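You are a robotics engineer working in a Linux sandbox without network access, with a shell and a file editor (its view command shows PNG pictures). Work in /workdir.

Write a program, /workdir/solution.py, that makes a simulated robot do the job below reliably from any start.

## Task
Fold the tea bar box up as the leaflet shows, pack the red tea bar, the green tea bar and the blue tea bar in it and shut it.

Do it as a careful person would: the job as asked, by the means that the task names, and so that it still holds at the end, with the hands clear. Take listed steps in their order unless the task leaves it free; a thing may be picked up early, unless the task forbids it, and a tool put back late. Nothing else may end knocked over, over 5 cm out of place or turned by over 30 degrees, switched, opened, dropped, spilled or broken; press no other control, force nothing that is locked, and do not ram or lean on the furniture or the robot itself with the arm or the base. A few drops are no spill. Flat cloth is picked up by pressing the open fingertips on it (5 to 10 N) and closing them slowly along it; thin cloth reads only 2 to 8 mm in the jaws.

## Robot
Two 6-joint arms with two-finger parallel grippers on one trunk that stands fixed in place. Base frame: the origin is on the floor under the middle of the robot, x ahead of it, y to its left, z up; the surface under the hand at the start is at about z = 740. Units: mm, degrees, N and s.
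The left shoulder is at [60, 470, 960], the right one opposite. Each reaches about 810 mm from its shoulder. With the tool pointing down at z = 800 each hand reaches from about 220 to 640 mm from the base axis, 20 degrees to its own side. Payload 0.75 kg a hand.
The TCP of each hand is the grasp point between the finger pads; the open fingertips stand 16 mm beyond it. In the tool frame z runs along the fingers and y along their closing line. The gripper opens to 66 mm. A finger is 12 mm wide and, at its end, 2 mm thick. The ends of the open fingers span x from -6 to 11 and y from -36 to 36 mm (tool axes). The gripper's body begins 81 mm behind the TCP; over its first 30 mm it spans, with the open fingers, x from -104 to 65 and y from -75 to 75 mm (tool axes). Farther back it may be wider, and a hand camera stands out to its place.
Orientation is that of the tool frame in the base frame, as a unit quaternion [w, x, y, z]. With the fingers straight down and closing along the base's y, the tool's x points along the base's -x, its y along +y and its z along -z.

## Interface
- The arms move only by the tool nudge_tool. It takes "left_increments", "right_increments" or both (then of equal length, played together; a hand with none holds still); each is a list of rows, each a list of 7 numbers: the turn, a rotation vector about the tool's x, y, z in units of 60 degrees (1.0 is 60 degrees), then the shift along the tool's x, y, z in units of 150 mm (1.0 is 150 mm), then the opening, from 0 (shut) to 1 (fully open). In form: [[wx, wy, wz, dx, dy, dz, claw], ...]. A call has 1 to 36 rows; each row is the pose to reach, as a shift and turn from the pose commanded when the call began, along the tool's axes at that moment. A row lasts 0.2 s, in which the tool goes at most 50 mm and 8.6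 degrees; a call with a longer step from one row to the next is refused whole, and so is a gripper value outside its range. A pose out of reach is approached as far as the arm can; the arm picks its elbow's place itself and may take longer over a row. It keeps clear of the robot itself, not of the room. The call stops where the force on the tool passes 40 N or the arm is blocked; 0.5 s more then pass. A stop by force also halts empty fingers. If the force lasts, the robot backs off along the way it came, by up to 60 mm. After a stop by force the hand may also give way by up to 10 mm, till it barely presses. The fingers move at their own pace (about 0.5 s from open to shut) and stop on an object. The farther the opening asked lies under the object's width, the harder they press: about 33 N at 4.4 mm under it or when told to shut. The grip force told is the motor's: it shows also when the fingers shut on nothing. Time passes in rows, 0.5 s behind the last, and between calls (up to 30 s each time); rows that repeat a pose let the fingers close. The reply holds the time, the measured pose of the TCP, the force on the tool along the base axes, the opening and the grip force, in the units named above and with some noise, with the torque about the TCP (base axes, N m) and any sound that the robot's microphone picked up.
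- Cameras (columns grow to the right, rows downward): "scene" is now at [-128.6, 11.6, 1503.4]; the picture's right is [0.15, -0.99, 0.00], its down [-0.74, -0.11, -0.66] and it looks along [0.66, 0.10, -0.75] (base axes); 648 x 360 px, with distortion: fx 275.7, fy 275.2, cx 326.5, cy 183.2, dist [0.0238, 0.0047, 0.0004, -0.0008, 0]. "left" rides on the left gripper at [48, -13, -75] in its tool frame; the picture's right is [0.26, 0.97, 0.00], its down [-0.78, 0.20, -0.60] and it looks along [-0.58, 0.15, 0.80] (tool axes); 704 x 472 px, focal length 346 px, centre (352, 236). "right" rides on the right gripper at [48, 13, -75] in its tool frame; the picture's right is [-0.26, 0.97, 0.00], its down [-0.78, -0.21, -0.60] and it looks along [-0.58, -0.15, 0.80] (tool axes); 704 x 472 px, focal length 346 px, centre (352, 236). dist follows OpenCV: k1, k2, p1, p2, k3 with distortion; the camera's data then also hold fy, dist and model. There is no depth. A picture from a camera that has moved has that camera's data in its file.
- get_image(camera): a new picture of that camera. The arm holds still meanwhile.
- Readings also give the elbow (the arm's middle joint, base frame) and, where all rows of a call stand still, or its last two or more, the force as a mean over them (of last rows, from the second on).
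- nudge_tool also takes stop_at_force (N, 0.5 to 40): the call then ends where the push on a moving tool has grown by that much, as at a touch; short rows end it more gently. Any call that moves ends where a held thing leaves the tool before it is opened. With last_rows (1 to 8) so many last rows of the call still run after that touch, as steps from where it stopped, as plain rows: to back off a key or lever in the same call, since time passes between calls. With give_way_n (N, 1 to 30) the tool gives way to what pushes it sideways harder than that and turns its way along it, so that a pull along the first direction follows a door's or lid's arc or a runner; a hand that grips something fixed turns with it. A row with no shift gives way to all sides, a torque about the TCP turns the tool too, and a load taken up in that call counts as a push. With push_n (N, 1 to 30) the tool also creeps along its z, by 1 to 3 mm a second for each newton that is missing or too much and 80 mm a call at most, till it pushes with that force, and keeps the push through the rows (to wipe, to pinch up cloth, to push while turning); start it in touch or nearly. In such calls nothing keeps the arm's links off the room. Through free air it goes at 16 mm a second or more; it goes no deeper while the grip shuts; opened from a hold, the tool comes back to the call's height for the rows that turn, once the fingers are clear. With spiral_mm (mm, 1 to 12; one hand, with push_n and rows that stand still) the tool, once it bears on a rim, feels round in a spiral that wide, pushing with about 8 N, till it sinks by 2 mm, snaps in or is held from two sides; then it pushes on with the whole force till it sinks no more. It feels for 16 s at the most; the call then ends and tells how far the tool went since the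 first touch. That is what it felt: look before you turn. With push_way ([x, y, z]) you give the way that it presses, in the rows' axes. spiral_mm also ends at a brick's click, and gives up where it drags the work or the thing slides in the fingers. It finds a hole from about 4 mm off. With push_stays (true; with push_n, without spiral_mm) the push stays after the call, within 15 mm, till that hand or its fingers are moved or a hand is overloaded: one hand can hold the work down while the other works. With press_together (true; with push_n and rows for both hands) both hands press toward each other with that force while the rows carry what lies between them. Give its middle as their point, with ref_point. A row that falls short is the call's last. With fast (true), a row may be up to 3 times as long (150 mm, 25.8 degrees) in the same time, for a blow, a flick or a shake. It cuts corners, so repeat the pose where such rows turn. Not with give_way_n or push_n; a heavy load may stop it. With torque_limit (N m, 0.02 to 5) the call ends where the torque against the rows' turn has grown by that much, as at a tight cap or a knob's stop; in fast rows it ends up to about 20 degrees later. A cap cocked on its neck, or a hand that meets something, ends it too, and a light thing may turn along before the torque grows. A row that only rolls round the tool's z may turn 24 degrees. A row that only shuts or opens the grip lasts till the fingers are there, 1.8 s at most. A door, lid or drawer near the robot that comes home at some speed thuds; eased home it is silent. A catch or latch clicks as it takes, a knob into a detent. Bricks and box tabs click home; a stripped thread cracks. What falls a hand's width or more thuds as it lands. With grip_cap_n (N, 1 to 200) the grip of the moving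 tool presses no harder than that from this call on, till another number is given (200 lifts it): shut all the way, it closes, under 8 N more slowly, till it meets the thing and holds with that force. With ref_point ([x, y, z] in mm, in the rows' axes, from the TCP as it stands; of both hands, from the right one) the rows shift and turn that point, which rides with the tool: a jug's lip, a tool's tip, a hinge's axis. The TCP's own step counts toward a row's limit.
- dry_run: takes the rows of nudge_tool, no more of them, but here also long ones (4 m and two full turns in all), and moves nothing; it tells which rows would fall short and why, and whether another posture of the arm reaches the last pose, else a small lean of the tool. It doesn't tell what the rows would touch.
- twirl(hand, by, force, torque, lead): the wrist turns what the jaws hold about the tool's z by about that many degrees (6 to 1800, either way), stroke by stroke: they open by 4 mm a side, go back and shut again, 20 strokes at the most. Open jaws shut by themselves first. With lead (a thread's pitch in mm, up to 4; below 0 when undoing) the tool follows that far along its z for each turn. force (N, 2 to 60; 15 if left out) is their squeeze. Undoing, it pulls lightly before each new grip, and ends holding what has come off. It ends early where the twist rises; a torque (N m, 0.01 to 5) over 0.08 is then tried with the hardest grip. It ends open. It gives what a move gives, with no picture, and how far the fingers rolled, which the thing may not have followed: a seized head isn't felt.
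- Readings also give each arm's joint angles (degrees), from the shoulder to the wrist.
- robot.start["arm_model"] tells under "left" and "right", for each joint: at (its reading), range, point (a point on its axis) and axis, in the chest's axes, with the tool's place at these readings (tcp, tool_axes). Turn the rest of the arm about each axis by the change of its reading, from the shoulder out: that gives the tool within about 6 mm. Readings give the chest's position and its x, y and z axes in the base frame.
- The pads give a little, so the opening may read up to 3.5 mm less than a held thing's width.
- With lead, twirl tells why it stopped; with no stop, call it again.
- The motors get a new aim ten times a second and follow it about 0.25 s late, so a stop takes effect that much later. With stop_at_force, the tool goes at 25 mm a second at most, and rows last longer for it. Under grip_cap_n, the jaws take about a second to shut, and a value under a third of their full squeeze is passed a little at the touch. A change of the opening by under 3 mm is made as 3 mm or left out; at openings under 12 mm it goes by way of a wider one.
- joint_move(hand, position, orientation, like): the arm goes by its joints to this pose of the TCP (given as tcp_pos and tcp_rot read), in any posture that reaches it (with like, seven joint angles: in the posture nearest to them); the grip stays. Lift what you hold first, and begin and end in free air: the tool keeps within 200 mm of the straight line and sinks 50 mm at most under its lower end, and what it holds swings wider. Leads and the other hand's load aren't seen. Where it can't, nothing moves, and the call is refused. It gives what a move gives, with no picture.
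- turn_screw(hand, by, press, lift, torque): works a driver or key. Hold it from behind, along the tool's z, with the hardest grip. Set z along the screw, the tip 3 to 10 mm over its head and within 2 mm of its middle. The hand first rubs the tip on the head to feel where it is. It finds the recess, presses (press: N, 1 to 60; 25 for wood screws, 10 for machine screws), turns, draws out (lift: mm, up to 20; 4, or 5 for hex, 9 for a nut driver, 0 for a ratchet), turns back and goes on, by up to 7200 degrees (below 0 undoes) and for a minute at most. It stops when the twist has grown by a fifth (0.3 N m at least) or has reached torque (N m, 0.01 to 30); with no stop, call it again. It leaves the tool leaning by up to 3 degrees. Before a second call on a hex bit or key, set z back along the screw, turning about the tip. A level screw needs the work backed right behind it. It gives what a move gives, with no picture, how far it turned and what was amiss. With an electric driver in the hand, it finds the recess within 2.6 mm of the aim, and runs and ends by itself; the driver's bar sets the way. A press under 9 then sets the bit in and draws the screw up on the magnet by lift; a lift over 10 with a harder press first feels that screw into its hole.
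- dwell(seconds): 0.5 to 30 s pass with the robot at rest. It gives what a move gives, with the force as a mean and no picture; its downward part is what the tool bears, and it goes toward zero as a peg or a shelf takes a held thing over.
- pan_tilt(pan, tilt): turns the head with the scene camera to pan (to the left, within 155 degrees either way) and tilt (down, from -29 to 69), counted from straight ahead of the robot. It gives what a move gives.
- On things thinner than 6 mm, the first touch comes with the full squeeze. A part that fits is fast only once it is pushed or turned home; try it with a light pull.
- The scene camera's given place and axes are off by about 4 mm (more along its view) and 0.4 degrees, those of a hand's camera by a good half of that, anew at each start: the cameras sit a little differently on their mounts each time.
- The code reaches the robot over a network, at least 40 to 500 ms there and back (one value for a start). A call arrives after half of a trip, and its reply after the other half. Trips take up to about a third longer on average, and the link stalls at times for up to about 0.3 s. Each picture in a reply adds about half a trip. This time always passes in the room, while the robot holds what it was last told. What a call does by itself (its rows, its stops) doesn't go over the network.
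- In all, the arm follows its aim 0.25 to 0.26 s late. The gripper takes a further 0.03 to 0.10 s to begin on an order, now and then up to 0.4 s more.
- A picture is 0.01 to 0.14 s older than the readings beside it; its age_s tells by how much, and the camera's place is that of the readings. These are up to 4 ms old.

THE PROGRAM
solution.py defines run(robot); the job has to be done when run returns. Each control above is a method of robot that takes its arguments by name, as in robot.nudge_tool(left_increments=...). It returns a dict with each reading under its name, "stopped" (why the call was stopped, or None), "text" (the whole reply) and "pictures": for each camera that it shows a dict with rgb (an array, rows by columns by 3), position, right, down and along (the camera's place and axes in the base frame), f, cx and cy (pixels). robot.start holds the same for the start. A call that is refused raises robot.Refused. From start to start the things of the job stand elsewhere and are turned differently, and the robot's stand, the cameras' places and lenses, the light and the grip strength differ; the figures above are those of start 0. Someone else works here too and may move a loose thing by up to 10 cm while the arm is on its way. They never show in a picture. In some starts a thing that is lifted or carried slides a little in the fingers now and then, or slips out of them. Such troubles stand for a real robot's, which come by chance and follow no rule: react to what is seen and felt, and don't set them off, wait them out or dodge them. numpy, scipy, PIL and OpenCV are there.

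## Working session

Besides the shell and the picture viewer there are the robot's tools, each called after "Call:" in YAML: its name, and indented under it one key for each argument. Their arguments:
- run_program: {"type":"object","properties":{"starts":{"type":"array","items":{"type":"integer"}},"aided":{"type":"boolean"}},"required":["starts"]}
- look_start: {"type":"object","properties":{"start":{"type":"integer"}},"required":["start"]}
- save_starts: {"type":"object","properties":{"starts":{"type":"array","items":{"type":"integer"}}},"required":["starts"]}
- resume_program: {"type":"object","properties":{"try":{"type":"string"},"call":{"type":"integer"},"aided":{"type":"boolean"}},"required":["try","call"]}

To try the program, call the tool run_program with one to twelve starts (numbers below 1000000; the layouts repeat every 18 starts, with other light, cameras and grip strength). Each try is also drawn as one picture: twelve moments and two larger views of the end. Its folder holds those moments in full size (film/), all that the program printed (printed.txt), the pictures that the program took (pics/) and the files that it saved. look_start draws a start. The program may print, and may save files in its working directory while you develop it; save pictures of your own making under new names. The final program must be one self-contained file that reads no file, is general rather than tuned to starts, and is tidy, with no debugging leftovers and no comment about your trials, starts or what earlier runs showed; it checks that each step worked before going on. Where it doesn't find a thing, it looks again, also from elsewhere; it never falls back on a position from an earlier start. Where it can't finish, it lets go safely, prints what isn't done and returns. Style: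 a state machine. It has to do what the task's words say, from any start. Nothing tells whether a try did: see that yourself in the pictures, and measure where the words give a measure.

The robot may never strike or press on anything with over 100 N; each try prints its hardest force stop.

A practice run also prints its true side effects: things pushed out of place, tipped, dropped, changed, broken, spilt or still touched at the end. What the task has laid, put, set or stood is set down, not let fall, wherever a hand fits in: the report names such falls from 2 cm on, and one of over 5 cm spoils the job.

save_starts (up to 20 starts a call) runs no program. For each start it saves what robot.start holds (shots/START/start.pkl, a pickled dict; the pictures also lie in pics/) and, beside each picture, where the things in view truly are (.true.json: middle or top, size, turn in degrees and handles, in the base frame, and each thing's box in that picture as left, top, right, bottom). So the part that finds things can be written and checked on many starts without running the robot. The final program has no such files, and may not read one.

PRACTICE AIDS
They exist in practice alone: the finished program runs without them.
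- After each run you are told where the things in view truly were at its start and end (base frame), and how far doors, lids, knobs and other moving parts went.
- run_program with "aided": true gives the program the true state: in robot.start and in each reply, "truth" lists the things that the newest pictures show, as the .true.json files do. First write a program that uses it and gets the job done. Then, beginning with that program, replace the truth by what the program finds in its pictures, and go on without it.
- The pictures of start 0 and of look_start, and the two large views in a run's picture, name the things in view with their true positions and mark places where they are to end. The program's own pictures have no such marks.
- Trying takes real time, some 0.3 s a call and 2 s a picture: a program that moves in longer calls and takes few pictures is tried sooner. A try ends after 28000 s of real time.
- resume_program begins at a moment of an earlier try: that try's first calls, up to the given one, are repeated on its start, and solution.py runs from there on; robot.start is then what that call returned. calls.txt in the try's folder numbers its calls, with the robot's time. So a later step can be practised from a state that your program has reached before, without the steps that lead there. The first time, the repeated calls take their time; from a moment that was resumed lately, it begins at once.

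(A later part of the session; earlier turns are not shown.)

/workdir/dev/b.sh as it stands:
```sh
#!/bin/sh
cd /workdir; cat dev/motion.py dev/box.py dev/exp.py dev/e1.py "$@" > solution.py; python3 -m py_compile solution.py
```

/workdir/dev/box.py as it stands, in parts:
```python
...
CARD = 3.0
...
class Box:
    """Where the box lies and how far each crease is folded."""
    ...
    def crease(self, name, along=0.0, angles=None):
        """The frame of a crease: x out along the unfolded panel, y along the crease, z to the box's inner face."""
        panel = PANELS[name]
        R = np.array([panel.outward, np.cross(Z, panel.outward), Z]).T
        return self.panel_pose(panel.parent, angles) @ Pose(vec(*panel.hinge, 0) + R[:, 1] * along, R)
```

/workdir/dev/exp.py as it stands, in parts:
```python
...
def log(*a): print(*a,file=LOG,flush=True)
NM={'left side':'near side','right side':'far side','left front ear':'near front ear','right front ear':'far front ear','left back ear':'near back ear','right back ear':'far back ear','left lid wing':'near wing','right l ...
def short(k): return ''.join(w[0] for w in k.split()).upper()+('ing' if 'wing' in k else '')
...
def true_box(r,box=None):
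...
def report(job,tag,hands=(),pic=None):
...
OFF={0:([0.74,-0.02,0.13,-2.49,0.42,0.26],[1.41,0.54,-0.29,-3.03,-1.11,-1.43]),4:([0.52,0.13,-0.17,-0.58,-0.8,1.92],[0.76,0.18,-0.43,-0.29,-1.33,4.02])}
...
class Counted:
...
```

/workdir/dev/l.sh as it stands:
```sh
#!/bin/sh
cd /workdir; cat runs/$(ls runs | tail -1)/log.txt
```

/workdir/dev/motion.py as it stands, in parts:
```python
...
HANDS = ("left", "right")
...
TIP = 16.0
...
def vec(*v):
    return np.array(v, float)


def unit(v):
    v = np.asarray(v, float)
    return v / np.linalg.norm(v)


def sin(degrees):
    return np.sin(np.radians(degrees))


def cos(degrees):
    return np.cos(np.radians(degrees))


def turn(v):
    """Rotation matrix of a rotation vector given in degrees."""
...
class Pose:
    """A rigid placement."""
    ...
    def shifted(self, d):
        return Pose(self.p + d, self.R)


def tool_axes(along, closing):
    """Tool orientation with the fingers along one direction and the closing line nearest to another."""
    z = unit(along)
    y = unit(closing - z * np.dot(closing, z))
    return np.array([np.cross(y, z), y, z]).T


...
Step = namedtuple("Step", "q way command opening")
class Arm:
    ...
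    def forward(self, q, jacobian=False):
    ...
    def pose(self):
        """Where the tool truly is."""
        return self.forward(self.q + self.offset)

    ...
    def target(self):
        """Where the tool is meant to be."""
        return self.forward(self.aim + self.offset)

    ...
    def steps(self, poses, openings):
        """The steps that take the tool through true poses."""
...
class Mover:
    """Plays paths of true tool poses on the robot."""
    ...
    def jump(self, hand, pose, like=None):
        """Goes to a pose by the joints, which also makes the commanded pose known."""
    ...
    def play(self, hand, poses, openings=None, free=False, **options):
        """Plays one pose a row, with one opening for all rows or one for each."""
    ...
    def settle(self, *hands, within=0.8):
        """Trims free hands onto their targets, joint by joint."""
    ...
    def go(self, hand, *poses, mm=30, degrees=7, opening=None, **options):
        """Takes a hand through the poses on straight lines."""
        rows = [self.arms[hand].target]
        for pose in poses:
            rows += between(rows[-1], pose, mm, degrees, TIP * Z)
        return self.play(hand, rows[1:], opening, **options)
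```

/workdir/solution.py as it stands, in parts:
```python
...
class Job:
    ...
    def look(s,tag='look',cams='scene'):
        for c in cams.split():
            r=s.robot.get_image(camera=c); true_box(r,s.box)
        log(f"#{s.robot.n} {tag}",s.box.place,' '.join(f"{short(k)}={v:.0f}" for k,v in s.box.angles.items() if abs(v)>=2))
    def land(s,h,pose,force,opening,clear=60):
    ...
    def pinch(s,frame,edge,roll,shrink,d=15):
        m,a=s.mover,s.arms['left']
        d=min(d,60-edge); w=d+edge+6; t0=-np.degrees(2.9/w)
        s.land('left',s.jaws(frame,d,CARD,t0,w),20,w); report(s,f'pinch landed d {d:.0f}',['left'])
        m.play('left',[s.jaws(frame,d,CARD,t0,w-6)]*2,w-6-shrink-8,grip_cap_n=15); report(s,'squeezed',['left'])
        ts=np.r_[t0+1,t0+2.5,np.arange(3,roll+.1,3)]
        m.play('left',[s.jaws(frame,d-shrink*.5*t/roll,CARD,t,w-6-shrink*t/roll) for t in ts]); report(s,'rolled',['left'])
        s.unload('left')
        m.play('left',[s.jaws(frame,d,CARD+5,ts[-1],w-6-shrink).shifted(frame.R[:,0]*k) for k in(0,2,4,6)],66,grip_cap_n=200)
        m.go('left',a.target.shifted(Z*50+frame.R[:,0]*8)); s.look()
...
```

```bash
cd /workdir; dev/l.sh
```

```text
#3 look [400.2  58.   -8.7] 
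14 #11 landed:  | box [-0.2 -0.   1. ] yaw -0 | l tip [11.3 36.5  3.7] e [ 1.3 -1.   0.7] F [ 0.   0.  10.1] w 65.7 
17 #12 dragged:  | box [-58.3  95.3   1. ] yaw -0 | l tip [-50.1 144.9   3.3] e [ 1.9 -8.5  0.3] F [ 3.1 -5.1 11.8] w 65.7 
#15 look [356.4 164.6  -9.1] 
26 #20 landed:  | box [-0.5  0.3  1. ] yaw 0 | l tip [11.  38.1  3.4] e [1.  0.6 0.4] F [ 0.1  0.3 11.9] w 66.1 
28 #21 dragged:  | box [-2.1  4.1  1. ] yaw 0 | l tip [ 7.9 47.2  3.4] e [ 0.8 -7.5  0.4] F [ 3.2 -4.2  9.8] w 65.7 
#24 look [354.  171.6  -8.9] 
40 #32 landed:  | box [-0.1  0.4  1. ] yaw -0 | l tip [10.2 37.4  3.4] e [ 0.2 -0.1  0.4] F [ 0.9 -0.2 11.9] w 66.1 
41 #33 dragged:  | box [-0.1  0.4  1. ] yaw -0 | l tip [ 9.9 42.7  3.1] e [-0.8 -5.5  0.1] F [ 2.2 -4.2 10.6] w 65.7 
#36 look [354.2 173.4  -8.8] 
53 #44 landed:  | box [-0.1 -0.4  1. ] yaw -0 | l tip [ 9.4 38.3  3.3] e [-0.6  0.8  0.3] F [-2.7  1.6  8.8] w 65.7 
55 #45 dragged:  | box [ 0.9 -0.3  1. ] yaw -0 | l tip [ 9.2 40.9  3.2] e [-1.6 -5.4  0.2] F [-0.2 -1.7 15.1] w 66.1 
#48 look [355.4 175.4  -8.4] 
69 #58 pinch landed d 15:  | box [ 0.8 -1.3  1. ] yaw 0 | l tip [-100.    -3.3    1.5] e [0. 0. 0.] F [-1.5  1.8 12.9] w 65.7  left hand out of reach, approached as far as the arm can: row 1 (row 1: the arm would meet the robot's body; short by 29.0 mm and 4.0 degrees)
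70 #59 squeezed:  | box [ 0.8 -1.3  1. ] yaw 0 | l tip [-100.    -3.3    1.5] e [0. 0. 0.] F [-1.6  1.3 12.7] w 65.7  left hand out of reach, approached as far as the arm can: row 1 (row 1: the arm would meet the robot's body; short by 28.0 mm and 4.0 degrees)
71 #60 rolled:  | box [ 1.8 -1.2  1. ] yaw 0 | l tip [-100.    -3.5    1.5] e [0. 0. 0.] F [-3.4  1.4 13.4] w 63.1  left hand out of reach, approached as far as the arm can: row 1 (row 1: the arm would meet the robot's body; short by 19.0 mm and 3.0 degrees)
#64 look [369.2 173.   -6.8] 
88 #73 pinch landed d 15: NS=-5 | box [-0.2 -0.   3. ] yaw -0 tilt 1 | l tip [-98.   -2.5   4. ] e [ 6.5 -0.   2.5] F [ 0.2  3.5 21.8] w 66.1 
90 #74 squeezed: NS=-3 | box [-0.2 -0.   2. ] yaw -0 | l tip [-104.1   -3.3    3.5] e [-2.6 -0.8  1.8] F [-8.7  5.4 30.8] w 51.3 
94 #75 rolled:  | box [ 6.1 -2.3  1. ] yaw -0 | l tip [-95.5  -5.9  17.5] e [ 1.9 -3.4 -2.8] F [-3.3 -0.8 10.6] w 42.2 
#79 look [382.8 169.   -6.8] 
109 #88 pinch landed d 15:  | box [0.2 0.  1. ] yaw -0 | l tip [-105.4   -2.7    1.7] e [-1.  -0.2  0.2] F [-1.9  2.5 20.7] w 65.7 
110 #89 squeezed:  | box [-0.8 -0.1  1. ] yaw -0 | l tip [-103.4   -2.7    2. ] e [-1.9 -0.2  0.3] F [-4.5  2.3 22.7] w 60.0 
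114 #90 rolled: NS=13 | box [1.2 0.1 1. ] yaw -0 | l tip [-99.8  -2.3  17.6] e [-2.4  0.2 -2.7] F [-2.4 -0.6 17.7] w 42.6 
#94 look [393.  167.   -5.8] NS=13
127 #100 pinch landed d 15: NS=13 | box [1.  0.1 1. ] yaw -0 | l tip [-105.2    0.3    2. ] e [-1.1  2.8  0.5] F [-5.2  2.6 20.5] w 65.4 
128 #101 squeezed: NS=13 | box [ 1.1 -0.9  1. ] yaw -0 | l tip [-102.     0.1    2.1] e [-0.9  2.6  0.4] F [-3.5  5.2 21.8] w 58.1 
132 #102 rolled: NS=49 | box [ 2.1 -0.8  1. ] yaw -0 | l tip [-100.5    0.    15.5] e [-1.2  2.5 -1.5] F [-3.7  1.2 16.7] w 46.0 
#106 look [404.  165.4  -4.8] NS=21
```

```bash
cd /workdir; cat >> dev/exp.py <<'EOF'
from scipy.spatial import cKDTree
def _box(a,b,st=8):
    g=[np.linspace(a[i],b[i],int(abs(b[i]-a[i])/st)+2) for i in range(3)]; P=np.stack(np.meshgrid(*g),-1).reshape(-1,3)
    return P[((P==np.array(a))|(P==np.array(b))).any(1)]
_BODY=np.concatenate([_box([-32,-75,-100],[27,75,-77]),_box([-38,-20,-135],[15,20,-100]),_box([-104,-26,-125],[-70,26,-95]),_box([-70,-20,-137],[-38,20,-115]),_box([-35,-35,-215],[35,35,-135],12)])
def hand_points(arm,pose,w,q):
    F=[]
    for z in np.r_[16:-36:-4,-45,-55,-65,-75]:
        k=min(16-z,51); hw=6+k*.43 if z>-40 else 20; c=2.5*(1-k/51); i=w/2+.07*(16-z); o=w/2+2+.5*k
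        F+=[(c+a*hw,s*y,z) for a in(-1,-.5,0,.5,1) for y in(i,(i+o)/2,o) for s in(1,-1)]
    P=pose@np.concatenate([F,_BODY,_box([27,-13*arm.side-13,-90],[65,-13*arm.side+13,-66])])
    R=turn(arm.axes[0]*q[0])@turn(Y*q[1]); el=arm.points[1]+R@(arm.points[2]-arm.points[1]); wr=pose@(-199.75*Z)
    d=unit(wr-el); a=unit(np.cross(d,Z)); b=np.cross(d,a)
    C=[el+(wr-el)*t+32*(a*cos(k)+b*sin(k)) for t in np.linspace(0,1,15) for k in range(0,360,45)]
    return np.concatenate([P,C]),len(F)
CLEAR={}
_send=Mover.send
def send(self,steps,**o):
    n=max(map(len,steps.values())); worst=(999,999,999)
    for k in sorted({*range(0,n,2),n-1}):
        P={}
        for h,a in self.arms.items():
            st=steps[h][min(k,len(steps[h])-1)] if h in steps else Step(a.aim,0,0,a.opening)
            P[h]=hand_points(a,a.forward(st.q+a.offset),st.opening,st.q+a.offset)
        d=cKDTree(P['left'][0]).query(P['right'][0],distance_upper_bound=60)[0].min()
        B=np.concatenate([P[h][0][P[h][1]:] for h in steps])
        worst=np.minimum(worst,(d,B[:,2].min()-740,np.hypot(np.maximum(B[:,0]-165,0),np.maximum(B[:,2]-850,0)).min()))
    if worst[0]<18 or worst[1]<22 or worst[2]<15: log(f'   !! clearance hands {worst[0]:.0f} table {worst[1]:.0f} platform {worst[2]:.0f}')
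    return _send(self,steps,**o)
Mover.send=send
EOF
cat > dev/e1.py <<'EOF'


PARK={'left':Pose([280,380,1000],tool_axes(-Z,-X)),'right':Pose([300,-300,980],tool_axes(-Z,X))}
def fingertip(frame,point,along,closing,across=0.0,corner=2.5):
    R=tool_axes(along,closing); return frame@Pose(np.array(point,float)-R@vec(corner,across,TIP),R)
def leaning(a): return vec(0,sin(a),-cos(a))
class Job:
    def __init__(s,robot,n=0):
        s.robot=Counted(robot); s.mover=Mover(s.robot); s.arms=s.mover.arms
        for h,o in zip(HANDS,OFF[n]): s.arms[h].offset=np.array(o)
        s.box=true_box(robot.start)
    def look(s,tag='look',cams='scene'):
        for c in cams.split():
            r=s.robot.get_image(camera=c); true_box(r,s.box)
        log(f"#{s.robot.n} {tag}",s.box.place,' '.join(f"{short(k)}={v:.0f}" for k,v in s.box.angles.items() if abs(v)>=2))
    def land(s,h,pose,force,opening,clear=60):
        m,a=s.mover,s.arms[h]
        m.go(h,pose.shifted(Z*clear),opening=opening,free=True,grip_cap_n=200)
        m.go(h,pose.shifted(Z*5),mm=20,free=True); m.settle(h)
        m.go(h,pose.shifted(-Z*1),mm=3)
        a.push=-Z*force*.8; m.go(h,pose,mm=3)
        for k in range(3):
            d=force-a.force[2]
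            if abs(d)<3: break
            a.push=a.push-Z*d*.8; m.go(h,pose)
    def unload(s,h):
        a=s.arms[h]; a.push=np.zeros(3); s.mover.go(h,a.target.shifted(Z*1.5))
    def lift(s,h,up=70):
        s.unload(h); s.mover.go(h,s.arms[h].target.shifted(Z*up))
    def drag(s,goal):
        m=s.mover
        f={'left':lambda b:fingertip(b.pose,[20,183,CARD],-Z,-X),'right':lambda b:fingertip(b.pose,[0,-95,CARD],leaning(32),X,corner=-3.5)}
        for h in HANDS: m.jump(h,f[h](s.box).shifted(Z*80)); s.land(h,f[h](s.box),8,0)
        report(s,'landed',HANDS)
        a=s.box.place; n=int(np.hypot(*(goal-a)[:2])/12)+4
        m.send({h:s.arms[h].steps([f[h](Box(*(a+(goal-a)*t))) for t in np.arange(1,n+1)/n],[0]*n) for h in HANDS}); report(s,'dragged',HANDS)
        for h in HANDS: s.lift(h)
        s.look()
    def jaws(s,frame,d,z,tilt,w,outer=False):
        sg=1 if (-frame.R[:,0])@s.closing>0 else -1
        return fingertip(frame,[-d,0,z],[sin(tilt),0,-cos(tilt)],-sg*X,-sg*w/2 if outer else sg*(w/2+np.clip(tilt/3,0,2)))
    def pinch(s,frame,edge,roll,shrink,d=15,P=25,cap=14):
        m,a=s.mover,s.arms['left']
        d=min(d,60-edge); w=d+edge+6; t0=-np.degrees(2.8/w)
        s.land('left',s.jaws(frame,d,CARD,t0,w),P,w); report(s,f'pinch landed d {d:.0f}',['left'])
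        m.play('left',[s.jaws(frame,d,CARD,t0,w-6)]*2,w-6-shrink-10,grip_cap_n=cap); report(s,'squeezed',['left'])
        ts=np.r_[t0+1,t0+2.5,np.arange(3,roll+.1,3)]
        m.play('left',[s.jaws(frame,d-shrink*.5*t/roll,CARD,t,w-6-shrink*t/roll) for t in ts]); report(s,'rolled',['left'])
        s.unload('left')
        m.play('left',[s.jaws(frame,d,CARD+5,ts[-1],w-6-shrink).shifted(frame.R[:,0]*k) for k in(0,2,4,6)],66,grip_cap_n=200)
        m.go('left',a.target.shifted(Z*50+frame.R[:,0]*8)); s.look()
    def arc(s,name,frame,final,tilt=-8):
        m,a=s.mover,s.arms['left']; th0=s.box.angles[name]
        edge=lambda t:vec(45*cos(t)+1.5*sin(t),1.5+45*sin(t)-1.5*cos(t))
        low=edge(th0)[1]-2.5
        def tip(t,pre):
            p=edge(t)-low*vec(cos(min(max(t,86+tilt),180)),sin(max(t,86+tilt)))
            p=p-pre*vec(cos(t*.5),sin(t*.5)*0)
            return s.jaws(frame,-p[0],p[1],tilt,66,True)
        start=tip(th0,-6)
        m.go('left',start.shifted(Z*60),opening=66,free=True); m.go('left',start.shifted(Z*6),mm=20,free=True); m.go('left',start,mm=4,free=True); m.settle('left')
        report(s,'arc start',['left'])
        m.go('left',tip(th0,5),mm=4); report(s,'arc touch',['left'])
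        for t1,t2 in((th0,55),(55,85),(85,final)):
            m.play('left',[tip(t,5) for t in np.linspace(t1,t2,6)[1:]]); report(s,f'arc {t2}',['left'])
        m.play('left',[tip(t,0) for t in np.linspace(final,70,4)]); report(s,f'arc back',['left'])
        m.go('left',a.target.shifted(Z*60)); s.look(cams='scene left')
def run(robot):
    s=Job(robot); m=s.mover
    s.look(); s.drag(vec(372,190,-6)); s.closing=-X
    s.land('right',fingertip(s.box.pose,[0,-52,CARD],leaning(36),X,corner=-3.5),20,0); report(s,'hold',['right'])
    for side,al in(('near side',-35),('far side',35)):
        for k in range(3):
            th=s.box.angles[side]
            if th>8: break
            s.pinch(s.box.crease(side,al),45,33,6)
        else: return
        s.arc(side,s.box.crease(side,al),116)
    s.lift('right'); s.look()
EOF
dev/b.sh
```

```text
(no output)
```

Call:
run_program:
  starts: [0]
  aided: true

```text
start 0: the program crashed; ended at 87 s after 65 calls; force stops 0; side effects: gs flat box is still touched; gs flat box right side is still touched; picture: runs/022_start0/film.png
truly, at the start (base frame, mm): tea bar box middle [400.0, 58.0, 741.0], turned -9.0 degrees; tea bar middle [568.0, -317.0, 749.0], turned 29.0 degrees; tea bar box inside top [400.0, 60.0, 743.0], turned -9.0 degrees; tea bar middle [413.0, -242.0, 749.0], turned 169.0 degrees; tea bar middle [632.0, -202.0, 749.0], turned -165.0 degrees; tea bar box inner wall middle [378.0, -86.0, 741.0], turned to 0.0 degrees (shut 90.0, open 0.0); tea bar box wall top middle [382.0, -61.0, 741.0], turned to -0.0 degrees (shut 90.0, open 0.0); tea bar box left side middle [292.0, 74.0, 741.0], turned to 0.0 degrees (shut 90.0, open 0.0); tea bar box front wall middle [386.0, -35.0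, 741.0], turned to -0.0 degrees (shut 90.0, open 0.0); tea bar box right front ear middle [493.0, -54.0, 741.0], turned to -0.0 degrees (shut 90.0, open 0.0); tea bar box left back ear middle [306.0, 167.0, 741.0], turned to 0.0 degrees (shut 90.0, open 0.0); tea bar box left front ear middle [278.0, -21.0, 741.0], turned to -0.0 degrees (shut 90.0, open 0.0); tea bar box back wall middle [414.0, 151.0, 741.0], turned to -0.0 degrees (shut 90.0, open 0.0); tea bar box left lid wing middle [330.0, 257.0, 741.0], turned to 0.0 degrees (shut 90.0, open 0.0); tea bar box lid middle [428.0, 239.0, 741.0], turned to -0.0 degrees (shut 90.0, open 0.0); tea bar box right side middle [508.0, 42.0, 741.0], turned to 0.0 degrees (shut 90.0, open 0.0)
truly, at the end (base frame, mm): tea bar box middle [383.0, 173.0, 741.0], turned -5.0 degrees; tea bar middle [568.0, -317.0, 749.0], turned 29.0 degrees; tea bar box inside top [384.0, 174.0, 743.0], turned -5.0 degrees; tea bar middle [413.0, -242.0, 749.0], turned 169.0 degrees; tea bar middle [632.0, -202.0, 749.0], turned -165.0 degrees; tea bar box front wall middle [375.0, 79.0, 742.0], turned to 0.0 degrees (shut 90.0, open 0.0); tea bar box right side middle [492.0, 163.0, 741.0], turned to 0.0 degrees (shut 90.0, open 0.0); tea bar box right back ear middle [500.0, 256.0, 742.0], turned to 0.0 degrees (shut 90.0, open 0.0); tea bar box wall top middle [373.0, 53.0, 742.0], turned to 0.1 degrees (shut 90.0, open 0.0); tea bar box inner wall middle [370.0, 28.0, 742.0], turned to -0.0 degrees (shut 90.0, open 0.0); tea bar box left front ear middle [277.0, 85.0, 761.0], turned to 0.0 degrees (shut 90.0, open 0.0); tea bar box right front ear middle [483.0, 67.0, 742.0], turned to 0.0 degrees (shut 90.0, open 0.0); tea bar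 box left side middle [285.0, 182.0, 761.0], turned to 57.5 degrees (shut 90.0, open 0.0); tea bar box back wall middle [392.0, 267.0, 741.0], turned to 0.0 degrees (shut 90.0, open 0.0); tea bar box right lid wing middle [499.0, 349.0, 742.0], turned to 0.1 degrees (shut 90.0, open 0.0); tea bar box lid middle [400.0, 355.0, 742.0], turned to -0.0 degrees (shut 90.0, open 0.0)
truly, parts that move: tea bar box inner wall turns from 90 (shut) to 0 (open) degrees: 0 at the start, 0 to 0 on the way, -0 at the end; tea bar box wall top turns from 90 (shut) to 0 (open) degrees: -0 at the start, -0 to 0.1 on the way, 0.1 at the end; tea bar box left side turns from 90 (shut) to 0 (open) degrees: 0 at the start, 0 to 112.9 on the way, 57.5 at the end; tea bar box front wall turns from 90 (shut) to 0 (open) degrees: -0 at the start, -0 to -0 on the way, 0 at the end; tea bar box right front ear turns from 90 (shut) to 0 (open) degrees: -0 at the start, -0 to -0 on the way, 0 at the end; tea bar box left back ear turns from 90 (shut) to 0 (open) degrees: 0 at the start, 0 to 0 on the way, 0 at the end; tea bar box left front ear turns from 90 (shut) to 0 (open) degrees: -0 at the start, -0 to -0 on the way, 0 at the end; tea bar box back wall turns from 90 (shut) to 0 (open) degrees: -0 at the start, -0 to -0 on the way, 0 at the end
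Traceback (most recent call last):
  File "solution.py", line 518, in run
    s.pinch(s.box.crease(side,al),45,33,6)
    ~~~~~~~^^^^^^^^^^^^^^^^^^^^^^^^^^^^^^^
  File "solution.py", line 490, in pinch
    m.play('left',[s.jaws(frame,d-shrink*.5*t/roll,CARD,t,w-6-shrink*t/roll) for t in ts]); report(s,'rolled',['left'])
    ~~~~~~^^^^^^^^^^^^^^^^^^^^^^^^^^^^^^^^^^^^^^^^^^^^^^^^^^^^^^^^^^^^^^^^^^^^^^^^^^^^^^^^
  File "solution.py", line 279, in play
    stop = self.send({hand: arm.steps(poses, openings)}, **options)
                            ~~~~~~~~~^^^^^^^^^^^^^^^^^
  File "solution.py", line 190, in steps
    raise Trouble(f"the {self.hand} hand can't reach {np.round(pose.p)}")
<run_path>.Trouble: the left hand can't reach [477. 202. 772.]
```

```bash
cd /workdir; dev/l.sh
```

```text
#1 look [400.2  58.   -8.7] 
19 #15 landed:  | box [-0.2 -0.   2. ] yaw -0 | l tip [ 18.6 185.6   3.2] e [-1.4  0.1  0.2] F [-3.1  1.1 10.7] w 0.0 | r tip [  1.4 -92.    3.1] e [ 1.4  0.  -1.7] F [0.  1.8 5.5] w 0.0 
23 #16 dragged:  | box [-32.1 109.4   2. ] yaw 4 | l tip [-33.  306.8   2.4] e [ 3.6 -5.6 -0.6] F [ 2.3 -3.6  8.4] w 0.0 | r tip [-28.8  26.7   3.4] e [14.7 -7.6 -1.4] F [-0.3 -7.   7.4] w 0.0 
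#21 look [383.  173.6  -5. ] 
39 #30 hold:  | box [-0.1  0.4  1. ] yaw -0 | r tip [  0.9 -48.5   3. ] e [ 0.9  0.7 -2. ] F [ 0.8  3.1 19. ] w 0.0 
46 #34 pinch landed d 15:  | box [ 0.  -0.6  1. ] yaw -0 | l tip [-104.5   39.     1.4] e [ 0.   1.5 -0.2] F [-4.2  5.1 26.6] w 65.7 
47 #35 squeezed:  | box [ 0.  -0.6  1. ] yaw -0 | l tip [-102.1   38.9    1.7] e [-0.6  1.4 -0. ] F [-5.4  5.2 27.1] w 60.8 
51 #36 rolled: NS=43 | box [ 0.  -0.6  1. ] yaw -0 | l tip [-100.2   39.1   18. ] e [-1.4  1.6 -0.8] F [-5.7  1.9 22. ] w 49.0 
#40 look [383.4 173.   -5.2] NS=18
64 #47 arc start: NS=18 | box [-0.4 -0.   1. ] yaw 0 | l tip [-100.6   37.6    7.2] e [ 0.2  0.1 -0.1] F [-0.   1.3  1.2] w 65.7 
65 #48 arc touch: NS=18 | box [-0.4 -0.   1. ] yaw 0 | l tip [-96.   38.9   5.2] e [-6.1  1.4 -2.2] F [-4.   1.3  1.6] w 66.1 
67 #49 arc 55: NS=51 | box [-0.4 -0.   1. ] yaw 0 | l tip [-81.8  39.   27.1] e [-7.7  1.5 -4.1] F [-3.5 -0.8 -4.2] w 66.1 
69 #50 arc 85: NS=80 | box [0.6 0.1 1. ] yaw 0 | l tip [-62.5  39.1  36.3] e [-8.   1.6 -3.4] F [-6.   1.7  1.3] w 66.1 
71 #51 arc 116: NS=113 | box [0.6 0.1 1. ] yaw 0 | l tip [-44.7  38.9  34.5] e [-7.   1.4 -2.7] F [-5.7  3.4  2.2] w 66.1 
73 #52 arc back: NS=74 | box [0.6 0.1 1. ] yaw 0 | l tip [-67.5  35.8  36.6] e [ 0.8 -1.7 -0.3] F [ 1.7 -1.8 -3. ] w 65.7 
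#55 look [383.6 173.   -5.2] NS=58
86 #64 pinch landed d 15: NS=58 | box [-0.6 -0.1  1. ] yaw 0 | l tip [106.4  36.9   1.7] e [ 1.9 -0.6  0.1] F [ 3.4 -1.7 22.9] w 65.0 
87 #65 squeezed: NS=58 | box [-0.6 -0.1  1. ] yaw 0 | l tip [101.6  37.    1.6] e [ 0.2 -0.5 -0.2] F [ 1.6 -2.4 28.2] w 55.5 
```

```bash
cd /workdir; ls; ls dev runs; cat dev/b.sh dev/l.sh; wc -l dev/*.py
```

```text
__pycache__
dev
pics
runs
shots
solution.py
start0
dev:
b.sh
base.py
box.py
e1.py
exp.py
flat.py
kin.py
l.sh
mont.py
motion.py

runs:
002_start0
003_start0
004_start0
004_start4
005_start0
006_start0
007_start0
008_start0
009_start0
010_start0
011_start0
012_start0
013_start0
014_start0
015_start0
016_start0
017_start0
018_start0
019_start0
020_start0
021_start0
022_start0
#!/bin/sh
cd /workdir; cat dev/motion.py dev/box.py dev/exp.py dev/e1.py "$@" > solution.py; python3 -m py_compile solution.py
#!/bin/sh
cd /workdir; cat runs/$(ls runs | tail -1)/log.txt
   32 dev/base.py
   64 dev/box.py
   79 dev/e1.py
   71 dev/exp.py
   53 dev/flat.py
   30 dev/kin.py
   16 dev/mont.py
  307 dev/motion.py
  652 total
```

```bash
cd /workdir; cat dev/motion.py dev/box.py
```

```text
from collections import namedtuple

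import cv2
import numpy as np
from scipy.ndimage import gaussian_filter1d, map_coordinates
from scipy.optimize import least_squares
from scipy.spatial.transform import Rotation

HANDS = ("left", "right")
TABLE_Z = 740.0
X, Y, Z = np.eye(3)
DOWN = np.diag([-1.0, 1.0, -1.0])
FULL_OPENING = 66.0
TIP = 16.0


class Trouble(Exception):
    """A step did not go as it should."""


# ------------------------------------------------------------------ poses

def vec(*v):
    return np.array(v, float)


def unit(v):
    v = np.asarray(v, float)
    return v / np.linalg.norm(v)


def sin(degrees):
    return np.sin(np.radians(degrees))


def cos(degrees):
    return np.cos(np.radians(degrees))


def turn(v):
    """Rotation matrix of a rotation vector given in degrees."""
    x, y, z = v
    a = (x * x + y * y + z * z) ** 0.5
    if a < 1e-10:
        return np.eye(3)
    k = np.array([[0, -z, y], [z, 0, -x], [-y, x, 0]]) / a
    return np.eye(3) + sin(a) * k + (1 - cos(a)) * k @ k


def turn_of(R):
    """Rotation vector, in degrees, of a rotation matrix."""
    return np.degrees(cv2.Rodrigues(np.ascontiguousarray(R))[0].ravel()) if np.trace(R) < 2.99 \
        else np.degrees([R[2, 1] - R[1, 2], R[0, 2] - R[2, 0], R[1, 0] - R[0, 1]]) / 2


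class Pose:
    """A rigid placement."""

    def __init__(self, p=(0, 0, 0), R=None):
        self.p = np.array(p, float)
        self.R = np.eye(3) if R is None else R

    def __matmul__(self, other):
        if isinstance(other, Pose):
            return Pose(self.p + self.R @ other.p, self.R @ other.R)
        return np.asarray(other, float) @ self.R.T + self.p

    def inverse(self):
        return Pose(-self.R.T @ self.p, self.R.T)

    def shifted(self, d):
        return Pose(self.p + d, self.R)


def tool_axes(along, closing):
    """Tool orientation with the fingers along one direction and the closing line nearest to another."""
    z = unit(along)
    y = unit(closing - z * np.dot(closing, z))
    return np.array([np.cross(y, z), y, z]).T


# ------------------------------------------------------------------ arms

Step = namedtuple("Step", "q way command opening")


class Arm:
    """Kinematics of one arm, with its calibration and its joints' sag and friction."""

    JOINTS = [0, 1, 3, 4, 5, 6]
    GIVE = np.array([0.5, 0.2, 0.25, 1.2, 0.35, 0.0])  # degrees per N m

    def __init__(self, start, hand):
        self.hand = hand
        self.side = s = 1 if hand == "left" else -1
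        self.range = np.array(start["arm_model"][hand]["range"])[self.JOINTS]
        self.points = np.array([[60, 470 * s, 912], [60, 470 * s, 960], [119.55, 470 * s, 1260],
                                [119.55, 470 * s, 1460], [119.55, 470 * s, 1560], [119.55, 470 * s, 1664.7]])
        self.axes = np.array([-s * Z, Y, Y, -s * Z, Y, -s * Z])
        self.tcp = vec(119.55, 470 * s, 1759.75)
        self.offset = np.zeros(6)
        self.mount = Pose()
        self.lag = np.zeros((2, 6))
        self.way = np.zeros(6)
        self.opening = FULL_OPENING
        self.push = np.zeros(3)
        self.take_reading(start)
        self.aim = self.q.copy()
        self.command = self.forward(self.q)

    def forward(self, q, jacobian=False):
        R, t = np.eye(3), np.zeros(3)
        points, axes = np.empty((6, 3)), np.empty((6, 3))
        for i in range(6):
            points[i], axes[i] = R @ self.points[i] + t, R @ self.axes[i]
            R = R @ turn(self.axes[i] * q[i])
            t = points[i] - R @ self.points[i]
        pose = Pose(R @ self.tcp + t, R)
        if jacobian:
            return pose, np.r_[np.radians(np.cross(axes, pose.p - points).T), axes.T]
        return pose

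    def inverse(self, pose, near):
        """The joint angles for a pose that lie nearest to the given ones, or None if it is out of reach."""
        s, upper, fore, crook = self.side, np.hypot(59.55, 300), 300.0, np.degrees(np.arctan2(59.55, 300))
        x, y, z = pose.p - 199.75 * pose.R[:, 2] - self.points[1]
        bend = (x * x + y * y + z * z - upper ** 2 - fore ** 2) / (2 * upper * fore)
        if abs(bend) > 0.997:
            return None
        bend = np.degrees(np.arccos(bend))
        waist = np.degrees(np.arctan2(y, x))
        lean = np.degrees(np.arctan2(np.hypot(x, y), z) - np.arctan2(fore * sin(bend), upper + fore * cos(bend)))
        M = (turn(Z * waist) @ turn(Y * (lean + bend))).T @ pose.R
        best = None
        for flip in (1, -1):
            wrist = np.degrees([-s * np.arctan2(flip * M[1, 2], flip * M[0, 2]), flip * np.arccos(np.clip(M[2, 2], -1, 1)),
                                -s * np.arctan2(flip * M[2, 1], -flip * M[2, 0])])
            q = np.r_[-s * waist, lean - crook, bend + crook, wrist]
            if (q > self.range[:, 0] + 3).all() and (q < self.range[:, 1] - 3).all():
                if best is None or abs(q - near).sum() < abs(best - near).sum():
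                    best = q
        return best

    def take_reading(self, reply):
        w, x, y, z = reply[self.hand + "_tcp_rot"]
        read = Pose(reply[self.hand + "_tcp_pos"], Rotation.from_quat([x, y, z, w]).as_matrix())
        q = np.array(reply[self.hand + "_joint angles"])[self.JOINTS]
        now, J = self.forward(q, True)
        self.q = q + J[:3].T @ np.linalg.solve(J[:3] @ J[:3].T + 4 * np.eye(3), read.p - now.p)
        self.read = read
        self.force = np.array(reply[self.hand + "_force"])
        self.width = reply[self.hand + "_grip_width"]

    @property
    def pose(self):
        """Where the tool truly is."""
        return self.forward(self.q + self.offset)

    @property
    def target(self):
        """Where the tool is meant to be."""
        return self.forward(self.aim + self.offset)

    def expected_lag(self, q, way):
        """By how much the joints come to rest off their command after moving the given ways."""
        reach = np.hypot(*(self.forward(q).p - self.points[0])[:2]) / 550
        sag = vec(0, 1.22 * reach, 0.55, 0.05, 0.15, 0)
        band = vec(0.28, 0.76 * reach ** 0.5, 0.45, 0.15, 0.15, 0.25)
        return sag - band * way + self.lag[0] * (1 - way) / 2 + self.lag[1] * (1 + way) / 2

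    def learn_lag(self, before):
        """Corrects the expected lag by what was left over after a move through free air."""
        rest = self.q - self.aim
        for j in range(6):
            if (self.q[j] - before[j]) * self.way[j] > 0.1 and abs(rest[j]) < 1.5:
                self.lag[int(self.way[j] > 0), j] += (0.5 if j < 3 else 0.3) * rest[j]

    def command_for(self, q, way):
        """The pose to command so that the joints come to rest at q and the fingertips press with self.push."""
        pose, J = self.forward(q, True)
        torque = (np.degrees(J[:3].T @ self.push) + J[3:].T @ np.cross(TIP * pose.R[:, 2], self.push)) / 1000
        return self.forward(q - self.expected_lag(q, way) + self.GIVE * torque)

    def steps(self, poses, openings):
        """The steps that take the tool through true poses."""
        q, way, steps = self.aim, self.way.copy(), []
        for pose, opening in zip(poses, openings):
            new = self.inverse(pose, q + self.offset)
            if new is None or abs(new - self.offset - q).max() > 60:
                raise Trouble(f"the {self.hand} hand can't reach {np.round(pose.p)}")
            new -= self.offset
            way = np.where(abs(new - q) > 0.01, np.sign(new - q), way)
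            if self.push[2] < -1:
                way = np.where(abs(new - q) > 0.03, way, 0) * [1, 0, 1, 1, 1, 1] + [0, 1, 0, 0, 0, 0]
            q = new
            steps.append(Step(q, way, self.command_for(q, way), float(opening)))
        return [Step(self.aim, steps[0].way, self.command_for(self.aim, steps[0].way), self.opening)] + steps

    def row(self, step):
        move = self.command.inverse() @ step.command
        return [*(turn_of(move.R) / 60).tolist(), *(move.p / 150).tolist(), step.opening / FULL_OPENING]


def blend(a, b, t, pivot=0 * Z):
    """The pose at the share t of the way from a to b, with the tool point `pivot` going in a straight line."""
    R = turn(turn_of(b.R @ a.R.T) * t) @ a.R
    return Pose((a @ pivot) * (1 - t) + (b @ pivot) * t - R @ pivot, R)


def between(a, b, mm, degrees, pivot=0 * Z):
    """Evenly spaced poses from a to b, without a."""
    way = max(np.linalg.norm(b @ pivot - a @ pivot), np.linalg.norm(b.p - a.p))
    n = int(max(1, np.ceil(way / mm), np.ceil(np.linalg.norm(turn_of(b.R @ a.R.T)) / degrees)))
    return [blend(a, b, k / n, pivot) for k in range(1, n + 1)]


class Mover:
    """Plays paths of true tool poses on the robot."""

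    def __init__(self, robot):
        self.robot = robot
        self.reply = robot.start
        self.arms = {hand: Arm(robot.start, hand) for hand in HANDS}

    def note(self, reply):
        self.reply = reply
        for arm in self.arms.values():
            arm.take_reading(reply)

    def jump(self, hand, pose, like=None):
        """Goes to a pose by the joints, which also makes the commanded pose known."""
        arm = self.arms[hand]
        q = arm.inverse(pose, vec(45, 40, 60, 0, 70, 0) if like is None else like)
        if q is None:
            raise Trouble(f"the {hand} hand can't reach {np.round(pose.p)}")
        q -= arm.offset
        way = np.where(abs(q - arm.q) > 0.3, np.sign(q - arm.q), 0)
        command = arm.forward(q - arm.expected_lag(q, way))
        x, y, z, w = Rotation.from_matrix(command.R).as_quat()
        self.note(self.robot.joint_move(hand=hand, position=command.p.tolist(), orientation=[w, x, y, z],
                                        like=np.insert(q, 2, 0).tolist()))
        arm.aim, arm.way, arm.command = q, way, command

    def within_limits(self, steps):
        """Splits the steps that are too long for one row."""
        fine = {hand: [] for hand in steps}
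        last = {hand: self.arms[hand].command for hand in steps}
        for row in zip(*steps.values()):
            row = dict(zip(steps, row))
            parts = max(len(between(last[hand], step.command, 47, 8.2)) for hand, step in row.items())
            for hand, step in row.items():
                fine[hand] += [step._replace(command=blend(last[hand], step.command, k / parts))
                               for k in range(1, parts + 1)]
                last[hand] = step.command
        return fine

    def send(self, steps, **options):
        """Plays the steps of each hand, one a row; returns why it stopped, or None."""
        count = max(map(len, steps.values()))
        steps = self.within_limits({hand: path + path[-1:] * (count - len(path)) for hand, path in steps.items()})
        for first in range(0, max(map(len, steps.values())), 36):
            part = {hand: path[first:first + 36] for hand, path in steps.items()}
            rows = {hand + "_increments": [self.arms[hand].row(step) for step in part[hand]] for hand in part}
            self.note(self.robot.nudge_tool(**rows, **options))
            stop = self.reply["stopped"] or ("out of reach" in self.reply["text"] and "out of reach") or None
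            for hand in part:
                arm = self.arms[hand]
                arm.aim, arm.way, arm.command, arm.opening = part[hand][-1]
                if stop:
                    arm.aim, arm.way, arm.command = arm.q.copy(), np.zeros(6), arm.read
            if stop:
                return stop
        return None

    def play(self, hand, poses, openings=None, free=False, **options):
        """Plays one pose a row, with one opening for all rows or one for each."""
        arm, before = self.arms[hand], self.arms[hand].q
        openings = np.broadcast_to(arm.opening if openings is None else openings, len(poses))
        stop = self.send({hand: arm.steps(poses, openings)}, **options)
        if free and not stop:
            arm.learn_lag(before)
        return stop

    def settle(self, *hands, within=0.8):
        """Trims free hands onto their targets, joint by joint."""
        for _ in range(4):
            steps = {}
            for hand in hands:
                arm = self.arms[hand]
                if np.linalg.norm(arm.pose @ (TIP * Z) - arm.target @ (TIP * Z)) > within:
                    miss = arm.aim - arm.q
                    way = np.where(abs(miss) > [0.04, 0.04, 0.05, 0.12, 0.12, 0.3], np.sign(miss), 0)
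                    steps[hand] = [Step(arm.aim, way, arm.command_for(arm.aim, way), arm.opening)]
            if not steps:
                return
            self.send(steps)
            for hand in steps:
                arm = self.arms[hand]
                for j in np.flatnonzero(arm.way):
                    arm.lag[int(arm.way[j] > 0), j] += 0.8 * np.clip(arm.q[j] - arm.aim[j], -0.5, 0.5)

    def go(self, hand, *poses, mm=30, degrees=7, opening=None, **options):
        """Takes a hand through the poses on straight lines."""
        rows = [self.arms[hand].target]
        for pose in poses:
            rows += between(rows[-1], pose, mm, degrees, TIP * Z)
        return self.play(hand, rows[1:], opening, **options)


# ------------------------------------------------------------------ the box

CARD = 3.0
Panel = namedtuple("Panel", "parent hinge outward outline")


def mirrored(half):
    return half + [(-x, y) for x, y in half[::-1]]


def blank_panels():
    """The panels of the flat blank. x runs along the front wall, y from the front wall to the lid."""
    panels = {
        "base": Panel(None, None, None, mirrored([(86.5, -71.6), (86.5, 71.6)])),
        "front wall": Panel("base", (0, -71.6), -Y, mirrored([(87.5, -116.6), (87.5, -71.6)])),
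        "wall top": Panel("front wall", (0, -116.6), -Y, mirrored([(83.5, -123.4), (83.5, -116.6)])),
        "inner wall": Panel("wall top", (0, -123.4), -Y, mirrored(
            [(30, -165.5), (32, -168.5), (62, -168.5), (64, -165.5), (80.5, -165.5), (83.5, -123.4)])),
        "back wall": Panel("base", (0, 71.6), Y, mirrored([(86.5, 71.6), (86.5, 116.6)])),
        "lid": Panel("back wall", (0, 116.6), Y, mirrored([(82, 116.6), (82, 249.2)])),
        "flap": Panel("lid", (0, 249.2), Y, mirrored([(77.5, 249.2), (65, 286)])),
    }
    for side, s in (("near", -1), ("far", 1)):
        for name, parent, hinge, outward, outline in (
                (" side", "base", (86.5, 0), s * X, [(86.5, -68.2), (131.5, -68.2), (131.5, 68.2), (86.5, 68.2)]),
                (" front ear", side + " side", (109, -68.2), -Y,
                 [(89, -126), (120, -126), (130, -107), (130, -68.2), (89, -68.2)]),
                (" back ear", side + " side", (109, 68.2), Y,
                 [(89.6, 68.2), (130, 68.2), (130, 100), (120, 120.7), (89.6, 120.7)]),
                (" wing", "lid", (82, 183), s * X, [(82, 123.3), (89, 125), (96, 129.5), (103, 137), (111, 148),
                                                    (119, 163), (119, 229), (82, 243)])):
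            panels[side + name] = Panel(parent, (s * hinge[0], hinge[1]), outward, [(s * x, y) for x, y in outline][::s])
    return panels


PANELS = blank_panels()


class Box:
    """Where the box lies and how far each crease is folded."""

    def __init__(self, x, y, yaw):
        self.place = vec(x, y, yaw)
        self.angles = {name: 0.0 for name in PANELS if name != "base"}

    @property
    def pose(self):
        return Pose([*self.place[:2], TABLE_Z], turn(Z * self.place[2]))

    def panel_pose(self, name, angles=None):
        """Takes points of the flat blank to where this panel has them now."""
        if name == "base":
            return self.pose
        panel, angle = PANELS[name], {**self.angles, **(angles or {})}[name]
        R, hinge = turn(np.cross(panel.outward, Z) * angle), vec(*panel.hinge, CARD / 2)
        return self.panel_pose(panel.parent, angles) @ Pose(hinge - R @ hinge, R)

    def crease(self, name, along=0.0, angles=None):
        """The frame of a crease: x out along the unfolded panel, y along the crease, z to the box's inner face."""
        panel = PANELS[name]
        R = np.array([panel.outward, np.cross(Z, panel.outward), Z]).T
        return self.panel_pose(panel.parent, angles) @ Pose(vec(*panel.hinge, 0) + R[:, 1] * along, R)
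```

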